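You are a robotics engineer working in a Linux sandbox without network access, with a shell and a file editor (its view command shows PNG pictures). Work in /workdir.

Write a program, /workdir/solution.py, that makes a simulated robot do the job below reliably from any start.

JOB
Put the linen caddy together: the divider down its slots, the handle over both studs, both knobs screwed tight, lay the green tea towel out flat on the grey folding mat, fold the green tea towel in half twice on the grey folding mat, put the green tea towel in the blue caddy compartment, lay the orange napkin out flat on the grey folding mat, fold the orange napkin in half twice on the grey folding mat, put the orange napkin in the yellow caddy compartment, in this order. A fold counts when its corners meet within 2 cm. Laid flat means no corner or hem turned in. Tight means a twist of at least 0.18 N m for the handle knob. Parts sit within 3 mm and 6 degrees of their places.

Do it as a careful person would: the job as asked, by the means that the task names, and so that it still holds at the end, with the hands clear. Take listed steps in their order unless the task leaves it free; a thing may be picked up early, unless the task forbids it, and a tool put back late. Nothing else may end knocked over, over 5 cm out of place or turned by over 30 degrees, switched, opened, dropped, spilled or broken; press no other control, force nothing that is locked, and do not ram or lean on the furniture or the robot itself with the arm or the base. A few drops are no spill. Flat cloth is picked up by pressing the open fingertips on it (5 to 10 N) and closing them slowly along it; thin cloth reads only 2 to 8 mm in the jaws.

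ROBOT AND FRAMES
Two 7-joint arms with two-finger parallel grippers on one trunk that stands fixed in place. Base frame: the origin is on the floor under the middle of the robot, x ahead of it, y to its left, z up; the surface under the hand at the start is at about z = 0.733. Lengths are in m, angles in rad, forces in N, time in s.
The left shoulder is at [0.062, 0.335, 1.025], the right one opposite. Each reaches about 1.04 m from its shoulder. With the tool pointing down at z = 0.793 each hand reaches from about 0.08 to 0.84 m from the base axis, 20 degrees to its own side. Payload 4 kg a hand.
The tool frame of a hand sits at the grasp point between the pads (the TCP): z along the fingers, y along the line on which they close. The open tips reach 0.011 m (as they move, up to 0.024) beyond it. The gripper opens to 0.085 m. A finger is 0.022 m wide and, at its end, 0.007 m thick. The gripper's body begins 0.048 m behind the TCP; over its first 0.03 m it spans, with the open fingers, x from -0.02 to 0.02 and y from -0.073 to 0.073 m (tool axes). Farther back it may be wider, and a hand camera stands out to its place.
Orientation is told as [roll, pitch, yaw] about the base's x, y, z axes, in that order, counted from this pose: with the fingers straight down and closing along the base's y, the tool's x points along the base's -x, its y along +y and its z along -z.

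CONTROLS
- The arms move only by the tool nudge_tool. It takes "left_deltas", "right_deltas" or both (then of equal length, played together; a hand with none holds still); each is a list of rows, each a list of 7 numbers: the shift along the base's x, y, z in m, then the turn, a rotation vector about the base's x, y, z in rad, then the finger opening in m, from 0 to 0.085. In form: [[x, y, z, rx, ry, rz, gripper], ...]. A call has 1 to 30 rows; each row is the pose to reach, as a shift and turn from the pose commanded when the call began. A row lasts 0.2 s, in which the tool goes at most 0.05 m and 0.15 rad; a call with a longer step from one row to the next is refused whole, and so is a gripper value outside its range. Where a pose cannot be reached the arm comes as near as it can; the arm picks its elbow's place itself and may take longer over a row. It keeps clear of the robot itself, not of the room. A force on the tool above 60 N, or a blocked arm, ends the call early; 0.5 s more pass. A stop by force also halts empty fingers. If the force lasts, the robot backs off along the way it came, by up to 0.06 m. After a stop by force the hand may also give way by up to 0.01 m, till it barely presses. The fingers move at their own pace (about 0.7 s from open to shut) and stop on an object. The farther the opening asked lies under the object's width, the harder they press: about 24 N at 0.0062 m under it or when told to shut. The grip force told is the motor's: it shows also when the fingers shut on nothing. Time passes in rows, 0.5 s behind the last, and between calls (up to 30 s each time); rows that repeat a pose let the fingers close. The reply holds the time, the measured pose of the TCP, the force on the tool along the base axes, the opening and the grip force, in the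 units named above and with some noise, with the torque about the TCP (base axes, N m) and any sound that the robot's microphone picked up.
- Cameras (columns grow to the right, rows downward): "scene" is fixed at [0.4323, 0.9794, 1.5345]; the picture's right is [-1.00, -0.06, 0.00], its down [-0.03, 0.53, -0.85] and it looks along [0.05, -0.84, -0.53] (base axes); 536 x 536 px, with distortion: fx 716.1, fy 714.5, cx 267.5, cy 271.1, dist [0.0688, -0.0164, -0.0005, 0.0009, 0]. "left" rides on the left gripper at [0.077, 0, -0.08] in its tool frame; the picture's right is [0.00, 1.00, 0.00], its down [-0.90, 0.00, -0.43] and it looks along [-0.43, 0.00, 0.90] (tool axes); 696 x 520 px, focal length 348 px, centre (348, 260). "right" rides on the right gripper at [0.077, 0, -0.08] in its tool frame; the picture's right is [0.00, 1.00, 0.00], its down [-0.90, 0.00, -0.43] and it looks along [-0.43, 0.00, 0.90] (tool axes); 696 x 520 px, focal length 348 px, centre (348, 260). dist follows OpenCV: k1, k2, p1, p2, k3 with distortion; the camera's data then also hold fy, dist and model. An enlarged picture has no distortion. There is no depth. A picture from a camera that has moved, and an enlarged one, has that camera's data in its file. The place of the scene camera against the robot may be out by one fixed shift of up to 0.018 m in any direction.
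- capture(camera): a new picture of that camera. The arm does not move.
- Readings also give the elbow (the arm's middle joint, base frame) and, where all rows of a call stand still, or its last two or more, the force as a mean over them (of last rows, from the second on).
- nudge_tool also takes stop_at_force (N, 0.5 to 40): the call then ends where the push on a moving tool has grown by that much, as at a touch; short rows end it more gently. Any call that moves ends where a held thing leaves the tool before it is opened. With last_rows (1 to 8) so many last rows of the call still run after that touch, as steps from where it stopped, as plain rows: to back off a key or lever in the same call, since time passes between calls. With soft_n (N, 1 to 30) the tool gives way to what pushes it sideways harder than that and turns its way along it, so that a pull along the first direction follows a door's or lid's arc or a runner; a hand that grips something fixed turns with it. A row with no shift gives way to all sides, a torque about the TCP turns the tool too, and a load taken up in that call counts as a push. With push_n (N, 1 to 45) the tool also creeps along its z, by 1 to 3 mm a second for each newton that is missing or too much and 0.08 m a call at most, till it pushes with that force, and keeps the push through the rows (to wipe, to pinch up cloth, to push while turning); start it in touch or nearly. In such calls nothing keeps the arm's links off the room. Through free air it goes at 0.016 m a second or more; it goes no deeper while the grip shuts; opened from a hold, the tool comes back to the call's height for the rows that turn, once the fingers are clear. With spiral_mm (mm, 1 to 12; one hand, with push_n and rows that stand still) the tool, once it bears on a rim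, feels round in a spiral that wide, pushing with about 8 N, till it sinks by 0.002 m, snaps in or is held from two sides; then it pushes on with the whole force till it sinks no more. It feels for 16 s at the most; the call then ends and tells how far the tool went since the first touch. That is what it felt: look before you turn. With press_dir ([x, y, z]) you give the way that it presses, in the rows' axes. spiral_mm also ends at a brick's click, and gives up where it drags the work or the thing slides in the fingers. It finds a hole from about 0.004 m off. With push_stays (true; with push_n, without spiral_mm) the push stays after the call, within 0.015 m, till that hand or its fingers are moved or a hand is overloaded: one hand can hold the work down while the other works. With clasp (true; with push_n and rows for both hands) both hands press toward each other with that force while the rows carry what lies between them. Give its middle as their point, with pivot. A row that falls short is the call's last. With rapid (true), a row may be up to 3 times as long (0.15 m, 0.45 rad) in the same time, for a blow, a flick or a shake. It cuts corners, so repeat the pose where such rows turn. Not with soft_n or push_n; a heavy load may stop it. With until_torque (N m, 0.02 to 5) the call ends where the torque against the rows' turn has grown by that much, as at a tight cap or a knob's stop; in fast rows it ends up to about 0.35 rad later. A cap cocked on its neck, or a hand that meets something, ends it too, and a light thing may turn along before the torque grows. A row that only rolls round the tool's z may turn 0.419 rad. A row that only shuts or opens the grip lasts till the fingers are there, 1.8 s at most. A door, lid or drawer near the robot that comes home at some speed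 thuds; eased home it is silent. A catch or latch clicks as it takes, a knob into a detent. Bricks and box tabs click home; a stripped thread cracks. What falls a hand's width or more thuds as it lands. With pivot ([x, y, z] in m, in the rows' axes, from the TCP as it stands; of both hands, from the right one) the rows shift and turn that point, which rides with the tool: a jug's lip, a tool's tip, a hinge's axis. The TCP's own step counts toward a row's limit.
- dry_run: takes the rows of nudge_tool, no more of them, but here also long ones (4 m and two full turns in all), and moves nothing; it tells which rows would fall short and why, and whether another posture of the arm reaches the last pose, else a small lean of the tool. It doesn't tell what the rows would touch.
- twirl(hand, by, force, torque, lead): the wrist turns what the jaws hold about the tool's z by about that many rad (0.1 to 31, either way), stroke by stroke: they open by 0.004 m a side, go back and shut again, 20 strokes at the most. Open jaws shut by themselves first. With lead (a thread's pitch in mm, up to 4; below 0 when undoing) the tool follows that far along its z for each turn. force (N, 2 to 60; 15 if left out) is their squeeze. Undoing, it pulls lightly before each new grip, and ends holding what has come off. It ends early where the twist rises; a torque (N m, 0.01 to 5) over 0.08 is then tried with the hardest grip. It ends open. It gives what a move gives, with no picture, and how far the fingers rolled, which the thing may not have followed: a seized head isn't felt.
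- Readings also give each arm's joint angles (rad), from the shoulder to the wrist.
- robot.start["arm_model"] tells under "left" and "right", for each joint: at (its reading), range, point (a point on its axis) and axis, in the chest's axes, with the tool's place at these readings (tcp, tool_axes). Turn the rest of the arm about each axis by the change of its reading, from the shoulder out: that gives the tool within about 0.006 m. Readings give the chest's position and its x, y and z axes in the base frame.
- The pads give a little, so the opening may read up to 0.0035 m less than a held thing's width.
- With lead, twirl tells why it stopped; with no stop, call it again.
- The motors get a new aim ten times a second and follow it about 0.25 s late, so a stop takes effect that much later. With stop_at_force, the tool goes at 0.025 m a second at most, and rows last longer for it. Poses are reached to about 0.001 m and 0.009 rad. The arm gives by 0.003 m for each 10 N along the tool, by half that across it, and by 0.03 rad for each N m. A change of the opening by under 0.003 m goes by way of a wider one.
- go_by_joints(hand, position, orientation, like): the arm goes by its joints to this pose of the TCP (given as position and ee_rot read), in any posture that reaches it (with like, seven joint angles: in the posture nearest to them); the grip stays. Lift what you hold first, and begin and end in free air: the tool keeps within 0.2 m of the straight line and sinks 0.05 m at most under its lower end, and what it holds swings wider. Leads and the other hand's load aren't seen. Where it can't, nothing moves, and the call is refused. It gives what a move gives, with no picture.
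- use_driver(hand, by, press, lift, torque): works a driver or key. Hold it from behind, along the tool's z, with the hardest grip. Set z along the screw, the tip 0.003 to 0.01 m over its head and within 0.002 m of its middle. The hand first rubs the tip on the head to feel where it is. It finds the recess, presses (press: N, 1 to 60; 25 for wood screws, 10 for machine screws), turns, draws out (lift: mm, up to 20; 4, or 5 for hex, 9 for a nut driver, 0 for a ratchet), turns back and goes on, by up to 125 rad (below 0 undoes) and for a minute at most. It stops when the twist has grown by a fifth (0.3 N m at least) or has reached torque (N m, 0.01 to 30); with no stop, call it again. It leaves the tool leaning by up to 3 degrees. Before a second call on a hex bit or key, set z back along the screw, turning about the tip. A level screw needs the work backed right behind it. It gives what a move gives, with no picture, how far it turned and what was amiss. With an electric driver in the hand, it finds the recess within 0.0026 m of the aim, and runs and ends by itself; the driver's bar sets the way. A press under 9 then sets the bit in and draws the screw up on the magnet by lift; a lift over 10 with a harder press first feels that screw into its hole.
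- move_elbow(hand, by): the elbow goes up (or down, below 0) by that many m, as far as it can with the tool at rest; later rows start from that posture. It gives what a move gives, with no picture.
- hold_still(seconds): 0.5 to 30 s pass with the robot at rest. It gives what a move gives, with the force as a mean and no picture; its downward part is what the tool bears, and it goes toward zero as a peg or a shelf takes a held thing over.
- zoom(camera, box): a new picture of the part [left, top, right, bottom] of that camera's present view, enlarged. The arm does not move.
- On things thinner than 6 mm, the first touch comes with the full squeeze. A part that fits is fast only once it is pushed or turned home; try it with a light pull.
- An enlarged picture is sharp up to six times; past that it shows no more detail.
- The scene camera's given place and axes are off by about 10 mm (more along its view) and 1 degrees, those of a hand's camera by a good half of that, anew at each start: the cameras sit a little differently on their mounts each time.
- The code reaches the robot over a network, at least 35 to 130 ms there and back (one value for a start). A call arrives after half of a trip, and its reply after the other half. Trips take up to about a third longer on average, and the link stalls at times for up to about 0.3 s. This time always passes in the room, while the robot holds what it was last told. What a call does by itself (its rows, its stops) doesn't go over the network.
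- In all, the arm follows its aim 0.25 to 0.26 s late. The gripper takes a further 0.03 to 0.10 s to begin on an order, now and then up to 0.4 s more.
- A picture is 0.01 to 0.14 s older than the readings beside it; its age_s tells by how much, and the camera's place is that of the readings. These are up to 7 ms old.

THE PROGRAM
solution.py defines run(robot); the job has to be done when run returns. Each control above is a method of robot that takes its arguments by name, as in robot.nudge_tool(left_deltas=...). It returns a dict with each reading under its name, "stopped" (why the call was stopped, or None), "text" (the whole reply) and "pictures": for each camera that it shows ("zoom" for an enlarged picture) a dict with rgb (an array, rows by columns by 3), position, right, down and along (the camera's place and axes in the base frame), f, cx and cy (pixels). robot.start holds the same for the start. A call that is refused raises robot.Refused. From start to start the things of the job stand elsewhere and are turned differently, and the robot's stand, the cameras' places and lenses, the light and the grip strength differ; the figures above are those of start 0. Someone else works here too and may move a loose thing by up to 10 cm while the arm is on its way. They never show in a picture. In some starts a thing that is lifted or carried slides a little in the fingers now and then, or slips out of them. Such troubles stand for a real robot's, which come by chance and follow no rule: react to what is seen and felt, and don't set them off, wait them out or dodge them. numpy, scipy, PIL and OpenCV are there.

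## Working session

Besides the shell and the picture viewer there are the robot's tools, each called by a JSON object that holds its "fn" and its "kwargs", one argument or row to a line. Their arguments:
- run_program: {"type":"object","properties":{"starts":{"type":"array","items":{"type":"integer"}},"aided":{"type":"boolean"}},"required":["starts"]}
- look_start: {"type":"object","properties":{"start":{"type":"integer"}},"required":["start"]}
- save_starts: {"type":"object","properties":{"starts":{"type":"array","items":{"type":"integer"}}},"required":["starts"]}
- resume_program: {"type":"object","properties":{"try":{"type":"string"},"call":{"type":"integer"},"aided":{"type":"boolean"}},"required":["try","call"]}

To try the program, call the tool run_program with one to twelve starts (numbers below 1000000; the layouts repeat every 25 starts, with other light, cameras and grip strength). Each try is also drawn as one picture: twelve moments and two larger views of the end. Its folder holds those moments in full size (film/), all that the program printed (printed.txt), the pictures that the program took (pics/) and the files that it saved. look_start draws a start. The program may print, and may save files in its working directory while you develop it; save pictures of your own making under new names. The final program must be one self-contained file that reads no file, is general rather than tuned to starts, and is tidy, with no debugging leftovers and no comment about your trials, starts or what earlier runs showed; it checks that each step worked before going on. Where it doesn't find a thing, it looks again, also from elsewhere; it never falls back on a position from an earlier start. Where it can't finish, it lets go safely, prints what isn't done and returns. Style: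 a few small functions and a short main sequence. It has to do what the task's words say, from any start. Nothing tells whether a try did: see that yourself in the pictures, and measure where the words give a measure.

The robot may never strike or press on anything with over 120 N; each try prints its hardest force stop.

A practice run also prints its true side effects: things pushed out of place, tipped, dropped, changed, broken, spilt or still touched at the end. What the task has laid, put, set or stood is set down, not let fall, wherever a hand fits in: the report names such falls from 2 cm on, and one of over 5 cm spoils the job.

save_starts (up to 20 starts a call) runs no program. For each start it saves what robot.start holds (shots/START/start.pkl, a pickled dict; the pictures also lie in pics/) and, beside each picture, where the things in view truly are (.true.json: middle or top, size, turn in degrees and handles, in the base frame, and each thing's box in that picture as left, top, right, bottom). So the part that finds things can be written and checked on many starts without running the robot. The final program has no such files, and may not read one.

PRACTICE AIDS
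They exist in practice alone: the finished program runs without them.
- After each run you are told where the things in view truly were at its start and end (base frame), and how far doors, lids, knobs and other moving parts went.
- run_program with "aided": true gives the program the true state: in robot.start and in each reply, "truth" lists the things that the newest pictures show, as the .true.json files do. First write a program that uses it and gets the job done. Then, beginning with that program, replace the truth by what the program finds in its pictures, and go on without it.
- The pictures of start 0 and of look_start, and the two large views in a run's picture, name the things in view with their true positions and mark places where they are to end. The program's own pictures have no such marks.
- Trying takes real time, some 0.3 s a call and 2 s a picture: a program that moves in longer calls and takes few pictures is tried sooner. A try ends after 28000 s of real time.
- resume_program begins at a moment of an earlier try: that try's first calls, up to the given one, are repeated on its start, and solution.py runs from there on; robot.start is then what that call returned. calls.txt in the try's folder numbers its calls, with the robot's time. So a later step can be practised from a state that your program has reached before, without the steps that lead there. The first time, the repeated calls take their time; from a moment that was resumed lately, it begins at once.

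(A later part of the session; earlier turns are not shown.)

View /workdir/view/a.png

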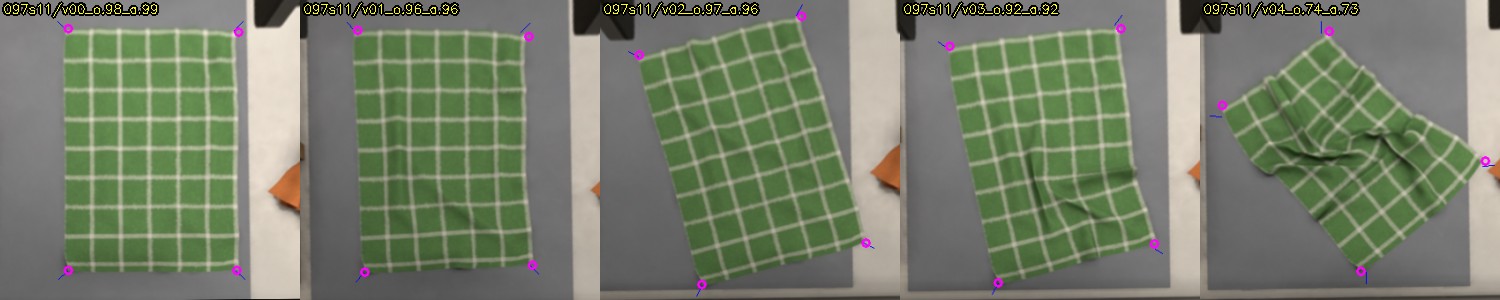

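```bash
cd /workdir && wc -l src/*.py && cat src/a_rig.py src/b_see.py
```

```text
  233 src/a_rig.py
  124 src/b_see.py
  238 src/c_caddy.py
  344 src/d_cloth.py
  141 src/e_fold.py
 1080 total
"""Puts the linen caddy together, then lays out, folds and stows the tea towel and the napkin."""
from collections import namedtuple
from itertools import permutations, product

import cv2
import numpy as np
from scipy.ndimage import binary_fill_holes, gaussian_filter1d, maximum_filter1d
from scipy.optimize import least_squares
from scipy.spatial.transform import Rotation

LEFT, RIGHT = HANDS = "left", "right"
OTHER = {LEFT: RIGHT, RIGHT: LEFT}
SIDE = {LEFT: 1, RIGHT: -1}
SHOULDER = {h: np.array([0.06, 0.33 * SIDE[h], 1.025]) for h in HANDS}
CAMERA_OUT = {LEFT: 1.5 * np.pi, RIGHT: 0.5 * np.pi}  # the yaws that turn each camera away from the other hand
WRIST_NEAREST, WRIST_FARTHEST, WRIST_TO_TCP = 0.27, 0.722, 0.31
FINGERS_DOWN = np.diag([-1.0, 1.0, -1.0])
CAMERA_PLACE, CAMERA_AXES = np.array([0.077, 0, -0.08]), np.array([[0, 1, 0], [-0.9, 0, -0.43], [-0.43, 0, 0.9]])
# Balls (x, y, z, radius in the tool frame) that cover the hand with its cameras.
HULL = np.array([[0.08, 0, -0.085, 0.025], [0.07, 0.03, -0.15, 0.028], [0.07, -0.03, -0.15, 0.028],
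                 [-0.05, 0.015, -0.13, 0.032], [-0.05, -0.015, -0.13, 0.032], [0, 0.045, -0.06, 0.025],
                 [0, -0.045, -0.06, 0.025], [0, 0, -0.12, 0.048], [0, 0, -0.22, 0.05], [0, 0, -0.31, 0.06],
                 [0, 0.02, 0.005, 0.014], [0, -0.02, 0.005, 0.014]])
OPEN, TIP = 0.085, 0.023
AHEAD, ASIDE, UP = np.eye(3)
MAT_Z, TRAVEL_Z = 0.733, 0.94


class Failed(Exception):
    """A step that did not work."""


def unit(v):
    return np.asarray(v, float) / (np.linalg.norm(v) + 1e-12)


def heading(v):
    return np.arctan2(v[1], v[0])


def wrapped(angle, period=2 * np.pi):
    return (angle + period / 2) % period - period / 2


def toward(angle):
    return np.array([np.cos(angle), np.sin(angle), 0.0])


def at(point, z=0.0):
    return np.array([point[0], point[1], z])


def apart(a, b):
    """The level distance between points."""
    return np.linalg.norm(np.asarray(a)[..., :2] - np.asarray(b)[..., :2], axis=-1)


def between(points, low, high):
    return np.all((points > low)[..., :2] & (points < high)[..., :2], axis=-1)


def retry(times, step, *args):
    for left in reversed(range(times)):
        try:
            return step(*args)
        except Failed as trouble:
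            if not left:
                raise
            print(f"Trying again: {trouble}.")


# ---------------------------------------------------------------- moving

def pose(point, yaw, lean=(0, 0)):
    """x, y, z, the yaw, and the angles by which the fingers point off the vertical toward x and y."""
    return np.array([*point[:3], yaw, lean[0], lean[1]], float)


def shifted(p, by):
    return np.r_[p[:3] + by, p[3:]]


def level(p, z):
    return shifted(p, UP * (z - p[2]))


def axes_of(p):
    return (Rotation.from_rotvec([p[5], -p[4], 0]) * Rotation.from_rotvec([0, 0, p[3]])).as_matrix() @ FINGERS_DOWN


def hull_of(p):
    return p[:3] + HULL[:, :3] @ axes_of(p).T


def gap(p, q):
    """The room between two hands at these poses."""
    return (np.linalg.norm(hull_of(p)[:, None] - hull_of(q), axis=2) - HULL[:, 3:] - HULL[:, 3]).min()


def reaches(hand, p):
    return WRIST_NEAREST < np.linalg.norm(p[:3] - WRIST_TO_TCP * axes_of(p)[:, 2] - SHOULDER[hand]) < WRIST_FARTHEST


def reaching(hand, point, yaw, lean=(0, 0), way=None, offset=(0, 0, 0)):
    """The pose that has the point at this offset in the tool frame and leans no more than the arm's reach asks."""
    way = unit((point[:3] - SHOULDER[hand])[:2] if way is None else way[:2])
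    for more in [*sorted(np.arange(-1.2, 1.2, 0.02), key=abs), 0]:
        p = pose(point, yaw, np.asarray(lean)[:2] + more * way)
        p = shifted(p, -axes_of(p) @ offset)
        if reaches(hand, p):
            break
    return p


def wrist_yaw(hand, point, yaw, prefer=np.pi, period=np.pi):
    """Of the yaws a period apart, the one that the wrist allows there and that is nearest the preferred one."""
    low = heading(point[:2] - SHOULDER[hand][:2]) + 0.3
    options = np.arange(low + (yaw - low) % period, low + 2 * np.pi - 0.6, period)
    return options[np.argmin(np.abs(options - prefer))] if len(options) else low


def bent_back(hand, yaw):
    """A pose in free air with the fingers pointing outward, the only way that the wrist bends back and straightens."""
    outward = toward(-0.75 * SIDE[hand])
    return pose(at(SHOULDER[hand] + 0.6 * outward, 0.96), yaw, outward)


class Rig:
    """The robot with its newest readings and its cameras' corrections, moved by absolute poses."""

    def __init__(self, robot):
        self.robot, self.last = robot, robot.start
        self.grip = dict.fromkeys(HANDS, OPEN)
        self.shut = dict.fromkeys(HANDS, 0.0)
        self.mount = dict.fromkeys(HANDS, np.zeros(6))
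        self.gains = dict.fromkeys(HANDS, np.ones(3))

    def call(self, name, **args):
        try:
            self.last = getattr(self.robot, name)(**args)
        except self.robot.Refused as refusal:
            raise Failed(f"the robot refused a move ({refusal})") from refusal
        return self.last

    def read(self, hand, what):
        return np.array(self.last[f"{hand}_{what}"])

    def pose(self, hand):
        point = self.read(hand, "position")
        turn = Rotation.from_euler("xyz", self.read(hand, "ee_rot"))
        fingers = turn.apply(-UP)
        lean = unit(fingers[:2]) * np.arccos(np.clip(-fingers[2], -1, 1))
        yaw = (Rotation.from_rotvec([-lean[1], lean[0], 0]) * turn).as_rotvec()[2]
        about = heading(point - SHOULDER[hand]) + np.pi - SIDE[hand] * sum(self.read(hand, "joint angles")[4::2])
        return pose(point, yaw + 2 * np.pi * np.round((about - yaw) / (2 * np.pi)), lean)

    def move(self, paths, grip=None, speed=0.22, **options):
        """Takes each hand through its poses, the hands in step. True if nothing stopped it."""
        paths = {h: np.vstack([self.pose(h), p]) for h, p in paths.items()}
        steps = np.array([np.diff(p, axis=0) for p in paths.values()])
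        turns = np.abs(steps[..., 3]) + np.linalg.norm(steps[..., 4:], axis=-1)
        rows = np.maximum(np.linalg.norm(steps[..., :3], axis=-1) / (0.2 * speed), turns / 0.14).max(axis=0)
        knots = np.r_[0, np.cumsum(rows + 1e-6)]
        times = np.linspace(0, knots[-1], int(np.ceil(knots[-1])) + 1)
        paths = {h: np.column_stack([np.interp(times, knots, c) for c in p.T]) for h, p in paths.items()}
        if grip is not None:
            self.grip.update(dict.fromkeys(paths, grip))
        for first in range(0, len(times) - 1, 30):
            deltas = {f"{h}_deltas": [self.row(p[first], q, self.grip[h]) for q in p[first + 1:first + 31]]
                      for h, p in paths.items()}
            if self.call("nudge_tool", **deltas, **options)["stopped"]:
                return False
        return True

    @staticmethod
    def row(start, end, opening):
        turn = Rotation.from_matrix(axes_of(end) @ axes_of(start).T).as_rotvec()
        return [float(v) for v in (*(end - start)[:3], *turn, opening)]

    def go(self, paths, grip=None, speed=0.22):
        if not self.move(paths, grip, speed):
            raise Failed(f"a move was cut short ({self.last['stopped']})")

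    def travel(self, targets, grip=None, clear=TRAVEL_Z):
        """Up to a clear height, across, and down."""
        def over(hand, p):
            return reaching(hand, at(p, max(p[2], clear)), p[3], p[4:])
        self.go({h: [over(h, self.pose(h)), over(h, p), p] for h, p in targets.items()}, grip)

    def settle(self, hand, target):
        for _ in range(3):
            error = self.pose(hand) - target
            if np.linalg.norm(error[:2]) < 0.0006 and np.abs(error[2:] * [8, 1, 1, 1]).max() < 0.008:
                return
            self.go({hand: target})

    def lower(self, hand, z, force, speed=0.025):
        """Straight down till the hand bears on something; the height at which it ends."""
        self.move({hand: level(self.pose(hand), z)}, speed=speed, stop_at_force=force)
        return self.pose(hand)[2]

    def fingers(self, hands, opening):
        self.grip.update(dict.fromkeys(hands, opening))
        self.call("nudge_tool", **{f"{h}_deltas": [[0.0] * 6 + [float(opening)]] for h in hands})

    def width(self, hand):
        return self.read(hand, "opening") - self.shut[hand]

    def swing(self, hand, p):
        """Goes by the joints, in free air, and ends in the plain posture: the elbow up and the wrist unwound."""
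        way = heading(p[:3] - WRIST_TO_TCP * axes_of(p)[:, 2] - SHOULDER[hand])
        like = [-SIDE[hand] * way, 0.6, 0, 1.7, 0, 0.5, SIDE[hand] * (way + np.pi - p[3])]
        self.call("go_by_joints", hand=hand, position=p[:3].tolist(), like=[float(q) for q in like],
                  orientation=Rotation.from_matrix(axes_of(p) @ FINGERS_DOWN).as_euler("xyz").tolist())

    def park(self, hand):
        rest = pose([0.36, 0.46, 1.12] if hand == LEFT else [0.4, -0.56, 1.05], np.clip(self.pose(hand)[3], 1.2, 5.2))
        if self.read(hand, "joint angles")[5] < 0:
            self.travel({hand: bent_back(hand, rest[3])})
        elif apart(self.pose(hand), rest) > 0.02:
            self.travel({hand: rest})
        if apart(self.pose(hand), rest) > 0.02 or abs(self.read(hand, "joint angles")[2]) > 0.8:
            self.swing(hand, rest)

    def view(self, hand):
        return View(self.robot.capture(camera=hand)["pictures"][hand], self.mount[hand], self.gains[hand])

    def look(self, hand, point, height, yaw, slant=0.23):
        """A picture from this height over the point; with no slant, from straight above it."""
        yaw = wrist_yaw(hand, point, yaw, period=2 * np.pi)
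        offset = CAMERA_PLACE + self.mount[hand][:3] @ CAMERA_AXES + [-slant * height, 0, height]
        self.travel({hand: reaching(hand, point, yaw, offset=offset)}, OPEN)
        return self.view(hand)


# ---------------------------------------------------------------- seeing

# Hue from and to (a full circle is 180), and the least saturation.
COLOURS = {"red": (-8, 7, 95), "orange": (7, 15, 140), "yellow": (19, 29, 130), "green": (36, 58, 70),
           "mint": (59, 85, 38), "blue": (97, 115, 65)}


def disc(radius):
    return cv2.getStructuringElement(cv2.MORPH_ELLIPSE, (2 * radius + 1,) * 2)


def shrunk(mask, radius):
    return cv2.erode(mask.astype(np.uint8), disc(radius)) > 0


def opened(mask, radius):
    return cv2.morphologyEx(mask.astype(np.uint8), cv2.MORPH_OPEN, disc(radius)) > 0


def closed(mask, radius):
    return cv2.morphologyEx(mask.astype(np.uint8), cv2.MORPH_CLOSE, disc(radius)) > 0


def coloured(rgb, colour):
    low, high, saturation = COLOURS[colour]
    hsv = cv2.cvtColor(rgb, cv2.COLOR_RGB2HSV)
    return ((hsv[..., 0] / 2 - low) % 180 <= high - low) & (hsv[..., 1] * 255 > saturation) & (hsv[..., 2] > 18)


class View:
    """A hand camera's picture, with its colour cast and its place on the mount put right."""

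    def __init__(self, picture, mount, gains):
        self.picture = picture
        self.rgb = cv2.GaussianBlur((picture["rgb"] * gains).astype(np.float32), (0, 0), 0.8)
        self.f, self.centre = picture["f"], np.array([picture["cx"], picture["cy"]]) - 0.5
        self.remount(mount)

    def remount(self, mount):
        axes = np.array([self.picture[k] for k in ("right", "down", "along")])
        self.eye = self.picture["position"] + mount[:3] @ axes
        self.axes = Rotation.from_rotvec(mount[3:]).as_matrix() @ axes
        return self

    def pixels(self, points):
        local = (points - self.eye) @ self.axes.T
        return self.centre + self.f * local[..., :2] / np.maximum(local[..., 2:], 1e-3)

    def rays(self, pixels):
        return np.insert((pixels - self.centre) / self.f, 2, 1, axis=-1) @ self.axes

    def unhidden(self):
        """Where the picture is not taken up by the hand's own fingers."""
        dark = self.rgb.max(axis=2) < 0.45 * np.median(self.rgb.max(axis=2)[:300])
        dark[:300] = False
        labels = cv2.connectedComponents(closed(dark, 4).astype(np.uint8))[1]
        fingers = np.isin(labels, labels[-1][dark[-1]])
        return cv2.dilate(fingers.astype(np.uint8), disc(5)) == 0


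class Plan:
    """A view redrawn from above for the level of its middle: rows run along x, columns along y."""

    def __init__(self, view, middle, half, step=0.001):
        self.step, self.corner = step, middle - [half, half, 0]
        cells = np.moveaxis(np.indices((int(2 * half / step) + 1,) * 2), 0, -1)
        pixels = view.pixels(self.points(cells)).astype(np.float32)
        self.rgb = cv2.remap(view.rgb, pixels, None, cv2.INTER_LINEAR)
        self.seen = cv2.remap(view.unhidden().astype(np.float32), pixels, None, cv2.INTER_LINEAR) > 0.99

    def points(self, cells):
        return self.corner + np.insert(np.asarray(cells) * self.step, 2, 0, axis=-1)

    def cells(self, points):
        cells = np.rint((points - self.corner)[..., :2] / self.step).astype(int)
        return tuple(np.moveaxis(np.clip(cells, 0, len(self.seen) - 1), -1, 0))

    def outlines(self, mask):
        """The outlines of a mask's patches, the largest first."""
        found = cv2.findContours(mask.astype(np.uint8), cv2.RETR_EXTERNAL, cv2.CHAIN_APPROX_NONE)[0]
        return [self.points(c[:, 0, ::-1]) for c in sorted(found, key=cv2.contourArea, reverse=True) if len(c) > 20]


class Box:
    """The smallest rectangle round level points: its middle, length, width and the way along its length."""

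    def __init__(self, points):
        (x, y), size, degrees = cv2.minAreaRect(np.float32(points[:, :2] * 1000))
        self.middle = np.array([x / 1000, y / 1000, points[0, 2]])
        self.width, self.length = np.sort(size) / 1000
        self.along = toward(np.radians(degrees + 90 * (size[1] > size[0])))


def spot(view, near, radius, within, by_colour=False):
    """The middle of the round spot near a point that stands out most from an even surround, or None."""
    step = radius / 10
    plan = Plan(view, near, within + 2 * radius, step)
    shade = np.log(plan.rgb + 15)
    shade -= 0.9 * by_colour * shade.mean(axis=2, keepdims=True)
    reach = np.hypot(*np.indices((41, 41)) - 20)
    core, ring = (np.float32(k / k.sum()) for k in (reach <= 10, (reach > 14) & (reach <= 19)))
    inside, around = cv2.filter2D(shade, -1, core), cv2.filter2D(shade, -1, ring)
    uneven = np.sqrt(np.abs(cv2.filter2D(shade ** 2, -1, ring) - around ** 2).sum(axis=2))
    score = (np.linalg.norm(inside - around, axis=2) - 2 * uneven)[20:-20, 20:-20]
    row, column = np.unravel_index(score.argmax(), score.shape)
    window = np.s_[row:row + 41, column:column + 41]
    if score.max() < 0.05 or not plan.seen[window].all():
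        return None
    contrast = (shade[window] - around[row + 20, column + 20]) @ (inside - around)[row + 20, column + 20]
    outlines = plan.outlines((contrast > 0.55 * np.median(contrast[core > 0])) & (reach < 16))
    spot.score = score.max()  # DEV
    return Box(outlines[0]).middle + [row * step, column * step, 0] if outlines else None


def fit_mount(views, sightings, marks):
    """The shift and turn of a camera on its mount that make its sightings (view, mark, pixel) of marks agree."""
    def misses(guess):
        places = np.c_[guess[6:].reshape(-1, 2), marks[:, 2]]
        seen = [views[v].remount(guess[:6]).pixels(places[m]) - pixel for v, m, pixel in sightings]
        return np.r_[np.ravel(seen), guess[:3] / 0.02, guess[3:6] / 0.04]
    fit = least_squares(misses, np.r_[np.zeros(6), marks[:, :2].ravel()], loss="soft_l1", f_scale=0.5, x_scale=0.001)
    return fit.x[:6], np.percentile(np.abs(fit.fun), 80)
```

```bash
cd /workdir && cat src/d_cloth.py
```

```text
# ---------------------------------------------------------------- seeing cloth

Cloth = namedtuple("Cloth", "name colour width length floor")
TOWEL = Cloth("green tea towel", "green", 0.29, 0.41, "blue")
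NAPKIN = Cloth("orange napkin", "orange", 0.31, 0.31, "yellow")
# Its place on the outline, where its hems would meet, where the cloth really ends, the way inward, and its angle.
Corner = namedtuple("Corner", "index point tip inward angle")


class Shape:
    """A cloth's outline on the table, in even steps, counter-clockwise."""
    STEP = 0.002

    def __init__(self, outline):
        area = cv2.contourArea(np.float32(outline[:, :2]), oriented=True)
        outline = gaussian_filter1d(outline[::1 if area > 0 else -1], 1.5, axis=0, mode="wrap")
        run = np.r_[0, np.cumsum(apart(outline[1:], outline[:-1]))]
        self.outline = np.column_stack([np.interp(np.arange(0, run[-1], self.STEP), run, c) for c in outline.T])
        self.area, self.middle = abs(area), self.outline.mean(axis=0)

    def stretch(self, index, start, end):
        steps = np.rint(np.linspace(start, end, 50) / self.STEP).astype(int)
        return self.outline.take(index + steps, axis=0, mode="wrap")

    def run(self, start, end):
        return (end - start) % len(self.outline) * self.STEP

    def corner(self, index, after=0.09, before=0.09):
        hems = [self.stretch(index, 0.03, max(after, 0.04)), self.stretch(index, -0.03, -max(before, 0.04))]
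        (a, b), (u, v) = [h.mean(axis=0) for h in hems], [unit(np.polyfit(range(len(h)), h, 1)[0]) for h in hems]
        angle = (heading(v) - heading(u) + 0.5) % (2 * np.pi) - 0.5
        point = a + u * np.cross(b - a, v)[2] / np.sin(angle) if 1 < angle < 2.2 else self.outline[index]
        inward, near = toward(heading(u) + angle / 2), self.stretch(index, -0.05, 0.05)
        aside = np.abs(np.cross(near - point, inward)[:, 2])
        depth = ((near - point) @ inward)[aside < aside.min() + 0.008].min()
        return Corner(index, point, point + inward * depth, inward, angle)

    def corners(self):
        """All places where the outline turns sharply outward."""
        chords = (np.roll(self.outline, -40, axis=0) - np.roll(self.outline, -10, axis=0)) @ [1, 1j, 0]
        turn = gaussian_filter1d((np.angle(chords / np.roll(chords, 50)) + 2.2) % (2 * np.pi) - 2.2, 5, mode="wrap")
        return [self.corner(i) for i in np.flatnonzero((turn == maximum_filter1d(turn, 41, mode="wrap")) & (turn > 0.9))]

    def quad(self):
        """The near left, near right, far right and far left corners of the four-sided figure that fits."""
        turn = wrapped(heading(Box(self.outline).along), np.pi / 2)
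        ends = [np.argmax(gaussian_filter1d(self.outline @ toward(turn + eighth * np.pi / 4), 10, mode="wrap"))
                for eighth in (3, 5, 7, 1)]
        return [self.corner(end, self.run(end, ends[i - 3]) - 0.03, self.run(ends[i - 1], end) - 0.03)
                for i, end in enumerate(ends)]

    def sides(self):
        """The lengths of that figure's near, right, far and left sides."""
        points = np.array([corner.point for corner in self.quad()])
        return apart(points, np.roll(points, -1, axis=0))

    def stray(self):
        """How far the outline strays from that figure."""
        figure = np.float32([corner.point[:2] * 1000 for corner in self.quad()])
        return max(abs(cv2.pointPolygonTest(figure, tuple(p), True)) for p in self.outline[:, :2] * 1000) / 1000


def cloth_in(plan, cloth, mat, low, high):
    """The shape of the cloth between two corners of the table, or None. On the mat, its pale stripes count in."""
    points = plan.points(np.moveaxis(np.indices(plan.seen.shape), 0, -1))
    dyed = opened(coloured(plan.rgb, cloth.colour) & between(points, low, high) & plan.seen, 1)
    pale = plan.rgb[..., :2].max(axis=2) > np.minimum(1.09 * plan.rgb[..., 2], 175)
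    pale &= between(points, mat.low + 0.005, mat.high - 0.005)
    mask = closed(dyed | shrunk(pale, 2) & ~shrunk(~dyed, 12), 5)
    for outline in plan.outlines(mask)[:1]:
        shape = Shape(outline)
        shape.whole = np.sum(~shrunk(plan.seen, 3)[plan.cells(outline)]) < 5
        shape.plan, shape.mask = plan, mask
        if shape.area > 0.004:
            return shape
    return None


def find_cloth(rig, mat, cloth, near):
    """The cloth's shape, if possible from a view that shows all of it."""
    shape, low, high = None, mat.low - [0.08, 0.01, 0], mat.high + [0.03, 0.35, 0]
    rig.park(LEFT)
    for yaw, height in ((np.pi, 0.5), (np.pi, 0.58), (0.5 * np.pi, 0.55), (1.5 * np.pi, 0.55)):
        plan = Plan(rig.look(RIGHT, at(near, MAT_Z), height, yaw, 0.33), (low + high) / 2 + 0.003 * UP, 0.41, 0.0015)
        shape = cloth_in(plan, cloth, mat, low, high) or shape
        if shape and shape.whole:
            break
        near = shape.middle if shape else mat.middle + 0.1 * ASIDE
    if shape is None:
        raise Failed(f"the {cloth.name} is nowhere to be seen")
    return shape


# ---------------------------------------------------------------- handling cloth

INSIDE, OUTSIDE, TILT = 0.03, 0.012, 0.05  # how the fingertips stand astride an edge that they pinch


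def room(mat, p):
    """How far a hand at this pose is from the wall behind the mat and from the caddy beside it."""
    balls = hull_of(p)
    handle = np.maximum((balls - at([mat.middle[0] + 0.01, mat.low[1] - 0.02], 0.875)), [-1, 0, 0])
    rim = np.maximum(balls - at([0, mat.low[1] - 0.015], 0.777), 0)[:, 1:]
    free = [mat.high[0] + 0.035 - balls[:, 0], np.linalg.norm(handle, axis=1) - 0.022, np.linalg.norm(rim, axis=1)]
    return (np.min(free, axis=0) - HULL[:, 3]).min()


def tips_of(p):
    return p[:3] + axes_of(p)[:, 2] * TIP


def tips_at(hand, point, height, yaw, lean=(0, 0)):
    """The pose with the fingertips at this height over a point of the mat."""
    return reaching(hand, at(point, MAT_Z + height), yaw, lean, offset=(0, 0, TIP))


def stances(hand, mat, point, inward, turn=0.0, tilt=0.0):
    """Poses with the fingertips on a point and closing this way, that leave the wrist this turn; each with its cost."""
    low = heading(point - SHOULDER[hand]) + 0.3
    for lean, yaw in product(np.arange(-0.7, 0.71, 0.05), heading(inward) + np.pi * np.arange(-1.5, 3)):
        if low < min(yaw, yaw + turn) and max(yaw, yaw + turn) < low + 5.68:
            p = pose(at(point, MAT_Z), yaw, inward * tilt + np.cross(UP, inward) * lean)
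            p = shifted(p, -axes_of(p)[:, 2] * TIP)
            if reaches(hand, p) and room(mat, p) > 0.005:
                yield abs(lean) + 10 * max(0.025 - room(mat, p), 0), p


def hold_of(corner):
    """Where the inner fingertip goes to pinch a corner."""
    short = (corner.tip - corner.point) @ corner.inward
    return corner.tip + corner.inward * np.clip(INSIDE - short, 0.018, INSIDE)


def together(options):
    """The pairs of the hands' stances that leave room for each other, each with its cost."""
    for (a, left), (b, right) in product(options[LEFT], options[RIGHT]):
        if gap(left, right) > 0.005:
            yield a + b, {LEFT: left, RIGHT: right}


def cheapest(options):
    best = min(options, key=lambda option: option[0], default=None)
    if best is None:
        raise Failed("the cloth lies where the hands cannot get at it")
    return best[1]


def touch_down(rig, hand, stance, opening):
    back = -axes_of(stance)[:, 2]
    rig.travel({hand: shifted(stance, 0.06 * back)}, opening, clear=0.9)
    rig.move({hand: shifted(stance, 0.018 * UP)}, speed=0.1)
    if apart(rig.pose(hand), stance) > 0.01 or rig.move({hand: shifted(stance, -0.02 * UP)}, stop_at_force=3):
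        raise Failed("the arm does not get to the cloth")


def gather(rig, slides, opening, force):
    """Presses the fingertips on the cloth and closes them slowly, while each hand slides by that much."""
    parts = np.r_[0, 0, np.linspace(0, 1, round(opening / 0.007) + 1)]
    rig.call("nudge_tool", push_n=force, **{
        f"{hand}_deltas": [np.r_[slide * part, 0, 0, 0, opening * (1 - part)].tolist() for part in parts]
        for hand, slide in slides.items()})
    rig.grip.update(dict.fromkeys(slides, 0))
    if not all(holds(rig, hand) for hand in slides):
        raise Failed("the pinch took no cloth")


def holds(rig, hand):
    return rig.grip[hand] == 0 and 0.0004 < rig.width(hand) < 0.02


def pinch(rig, hand, stance, inward, opening=INSIDE + OUTSIDE):
    """Presses the inner fingertip on the cloth, and draws the other up to it along the table."""
    across = axes_of(stance)[:, 1]
    slide = across * np.sign(across @ inward) * opening / 2
    touch_down(rig, hand, shifted(stance, -slide), opening)
    gather(rig, {hand: slide}, opening, 6)


def pinch_both(rig, corners, poses):
    """The nearer hand goes first, since the other arm has to reach over it."""
    for hand in sorted(HANDS, key=lambda h: poses[h][0] + 0.05 * SIDE[h]):
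        if hand == LEFT and rig.grip[RIGHT]:
            rig.park(RIGHT)
        pinch(rig, hand, poses[hand], corners[hand].inward)


def holding(hand, point, height, yaw, hem, turn, most):
    """The pose, turned off the yaw of a hanging cloth, that holds a corner with no slack in the hem running that way."""
    lean = min(np.arccos(min(np.sqrt(0.5) / np.cos(turn), 1)), most)
    return tips_at(hand, point, height, yaw + turn, toward(heading(hem) + turn) * lean)


def let_go(rig, hands):
    rig.fingers(hands, 0.045)
    rig.go({hand: shifted(rig.pose(hand), -0.06 * axes_of(rig.pose(hand))[:, 2]) for hand in hands})


def smooth(rig, mat, corner):
    """Strokes a curled tip outward, just clear of the cloth, and presses it down."""
    start = corner.tip + corner.inward * 0.045
    hand, stance = cheapest((cost + 0.2 * (h == LEFT), (h, p)) for h in HANDS
                            for cost, p in stances(h, mat, corner.point, corner.inward))
    rig.park(OTHER[hand])
    touch_down(rig, hand, shifted(stance, start - corner.point), 0)
    here, stroke = rig.pose(hand), corner.point + corner.inward * 0.008 - start
    rig.go({hand: [shifted(here, 0.005 * UP), shifted(here, stroke + 0.005 * UP)]}, speed=0.04)
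    rig.lower(hand, MAT_Z, 3)
    rig.go({hand: shifted(rig.pose(hand), 0.05 * UP)})


def slide(rig, mat, shape, goal, turn):
    """Presses the open fingers on a folded cloth, slides it to a goal and turns it square, by about that much."""
    box = Box(shape.outline)
    turn -= wrapped(heading(box.along), np.pi / 2)
    stance = cheapest((cost + 0.01 * abs(p[3] + turn / 2 - np.pi), p)
                      for cost, p in stances(RIGHT, mat, box.middle, box.along, turn))
    touch_down(rig, RIGHT, stance, OPEN)
    rig.move({RIGHT: rig.pose(RIGHT) + np.r_[at(goal - box.middle), turn, 0, 0]}, speed=0.08, push_n=3)
    rig.go({RIGHT: shifted(rig.pose(RIGHT), 0.05 * UP)})
    return goal


# ---------------------------------------------------------------- laying a cloth out flat

SLANT = unit([0.45, -0.89, 0])  # the line along which a cloth is drawn out, clear of the caddy and the other cloth


def near_left(mat, cloth):
    """Where a cloth that is laid out has its near left corner."""
    return at([max(mat.low[0] + 0.025, min(0.39, mat.high[0] - 0.06 - cloth.length)), mat.high[1] - 0.025])


def trail(rig, mat, cloth, hand):
    """Lets the cloth hang from one hand and trails it onto the mat, so that corners come free."""
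    drop, end, here = np.hypot(cloth.width, cloth.length), near_left(mat, TOWEL) + [0.29, -0.28, 0], rig.pose(hand)
    rig.go({hand: [tips_at(hand, here, 0.7 * drop, here[3]), tips_at(hand, end - SLANT * (drop + 0.07), drop, 3.6)]})
    rig.go({hand: [tips_at(hand, end - SLANT * back, up, 3.6) for back, up in ((0.25, 0.25), (0.03, 0.08), (0, 0.015))]})
    let_go(rig, [hand])
    return end - SLANT * drop * 0.4


def set_down(rig, mat, cloth):
    """After a mishap: frees the hands, and brings a cloth that is still in the air back onto the mat."""
    bearers = [hand for hand in HANDS if holds(rig, hand) and tips_of(rig.pose(hand))[2] > MAT_Z + 0.03]
    let_go(rig, [hand for hand in HANDS if hand not in bearers[-1:]])
    for hand in bearers[-1:]:
        rig.park(OTHER[hand])
        trail(rig, mat, cloth, hand)


def draw_out(rig, mat, cloth, shape):
    """Trails the cloth onto the mat by a pinch of its top layer."""
    depth = cv2.distanceTransform(np.uint8(binary_fill_holes(shape.mask)), cv2.DIST_L2, 5) * shape.plan.step
    points = shape.plan.points(np.argwhere(depth > min(0.025, 0.8 * depth.max())))
    point = points[np.argmin(apart(points, mat.middle - 0.1 * AHEAD + np.random.normal(0, 0.05, 3)))]
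    across = np.cross(UP, unit(at(point - SHOULDER[RIGHT])))
    pinch(rig, RIGHT, cheapest(stances(RIGHT, mat, point + across * 0.02, across)), across, 0.04)
    return trail(rig, mat, cloth, RIGHT)


def doubt(shape, cloth, a, b):
    """How unlike the two ends of one hem these corners look."""
    run, chord = shape.run(a.index, b.index), apart(a.tip, b.tip)
    length = min(abs(run - cloth.width), abs(run - cloth.length) + 0.1 * shape.area / (cloth.width * cloth.length))
    return length / 0.04 + (run - chord) / 0.05 + (abs(a.angle - np.pi / 2) + abs(b.angle - np.pi / 2)) / 0.5


def hem_grips(mat, cloth, shape):
    """The ways to take the likelier hems: cost, then the hands' corners, stances and turns to hold the hem across."""
    pairs = [(a, b) for a, b in permutations(shape.corners(), 2) if apart(a.tip, b.tip) > 0.19]
    for pair in [pair for pair in pairs if doubt(shape, cloth, *pair) < 4.5]:
        for same_side_up, (a, b) in enumerate((pair, pair[::-1])):
            swing = wrapped(np.pi / 2 - heading(a.tip - b.tip))
            corners = {LEFT: a, RIGHT: b}
            turns = {h: swing + wrapped(-heading(c.inward) - swing, np.pi) for h, c in corners.items()}
            if abs(swing + heading(a.tip + b.tip)) < 1.85:
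                for cost, poses in together({h: stances(h, mat, hold_of(c), c.inward, turns[h] + SIDE[h] * np.pi / 4, TILT)
                                             for h, c in corners.items()}):
                    yield doubt(shape, cloth, *pair) + cost + same_side_up + 0.3 * abs(swing), (corners, poses, turns)


def pull_taut(rig, longest, share=0.5):
    """Draws the hands apart, the left by this share, till the cloth is taut; how far apart the fingertips end."""
    left, right = rig.pose(LEFT), rig.pose(RIGHT)
    more = unit(tips_of(left) - tips_of(right)) * (longest - apart(tips_of(left), tips_of(right)))
    paths = {LEFT: shifted(left, more * share), RIGHT: shifted(right, more * (share - 1))}
    if rig.move(paths, speed=0.015 * share, stop_at_force=1.2):
        raise Failed("the cloth does not come taut between the hands")
    return apart(*(tips_of(rig.pose(hand)) for hand in HANDS))


def lay_by_hem(rig, mat, cloth, corners, poses, turns):
    """Lets the cloth hang from both hands, stretches it and lays it down away from the robot."""
    def hands(span, way):
        wide = min(span, 0.385)
        right = np.maximum(near_left(mat, cloth) - ASIDE * (0.015 + wide), [0, mat.low[1] + 0.08, 0])
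        places = {LEFT: right + ASIDE * wide, RIGHT: right + AHEAD * np.sqrt(span ** 2 - wide ** 2)}
        return {h: [holding(h, places[h] + AHEAD * ahead, up, poses[h][3] + turns[h], -SIDE[h] * ASIDE, SIDE[h] * turn,
                            4 * up) for ahead, up, turn in way] for h in HANDS}
    pinch_both(rig, corners, poses)
    rig.go({hand: tips_at(hand, poses[hand], 0.2, poses[hand][3], poses[hand][4:]) for hand in HANDS})
    rig.go(hands(max(0.2, apart(*poses.values()) - 0.01), [(0.0, cloth.length + 0.04, 0)]))
    span = pull_taut(rig, np.hypot(cloth.width, cloth.length) + 0.03, 1) - 0.006
    drop = min(cloth.length, cloth.width * cloth.length / (span + 0.035))
    rig.go(hands(span, [(-0.09, drop + 0.01, 0)]), speed=0.1)
    last = [(drop - 0.06, 0.032, np.pi / 4)] if VAR['high'] else [(drop - 0.06, 0.026, np.pi / 4), (drop - 0.02, 0.008, np.pi / 4)]
    rig.go(hands(span, [(0.06, drop - 0.08, 0.1), (drop - 0.17, 0.13, 0.4), (drop - 0.12, 0.08, 0.65), *last]), speed=0.15)
    let_go(rig, HANDS)
    return near_left(mat, cloth) + [drop / 2, -span / 2, 0]


def spread_out(mat, cloth, shape):
    """Whether the cloth lies square in its place, open but for its tips."""
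    goal = near_left(mat, cloth) + np.array([[0, 0, 0], [0, -1, 0], [1, -1, 0], [1, 0, 0]]) * [cloth.length, cloth.width, 0]
    points = np.array([corner.point for corner in shape.quad()])
    return (shape.area > 0.93 * cloth.width * cloth.length and apart(points, goal).max() < 0.05
            and np.all((points > mat.low)[:, :2] & (points < mat.high)[:, :2]))


def lay_flat(rig, mat, cloth, near):
    """Each laying frees the corners that hang lowest, and the next one takes the cloth by these."""
    shares, strokes = [], 0
    for _ in range(20):
        shape = find_cloth(rig, mat, cloth, near)
        near, share = shape.middle, shape.area / (cloth.width * cloth.length)
        curled = [corner for corner in shape.quad() if (corner.tip - corner.point) @ corner.inward > 0.01]
        if spread_out(mat, cloth, shape) and not curled and share > 0.965 and shape.stray() < 0.012:
            return shape
        try:
            strokes = strokes + 1 if share > 0.9 and curled and strokes < 2 else 0
            if strokes:
                for corner in curled:
                    smooth(rig, mat, corner)
                continue
            stuck = len(shares) > 1 and max(share, shares[-1]) < min(shares[-2] + 0.03, 0.85)
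            ways = list(hem_grips(mat, cloth, shape)) if share > 0.3 and near[1] < mat.high[1] and not stuck else []
            shares = [*shares, share] if ways else []
            near = lay_by_hem(rig, mat, cloth, *cheapest(ways)) if ways else draw_out(rig, mat, cloth, shape)
        except Failed as trouble:
            print(f"Trying again: {trouble}.")
            retry(3, set_down, rig, mat, cloth)
    raise Failed(f"the {cloth.name} does not come to lie flat")
```

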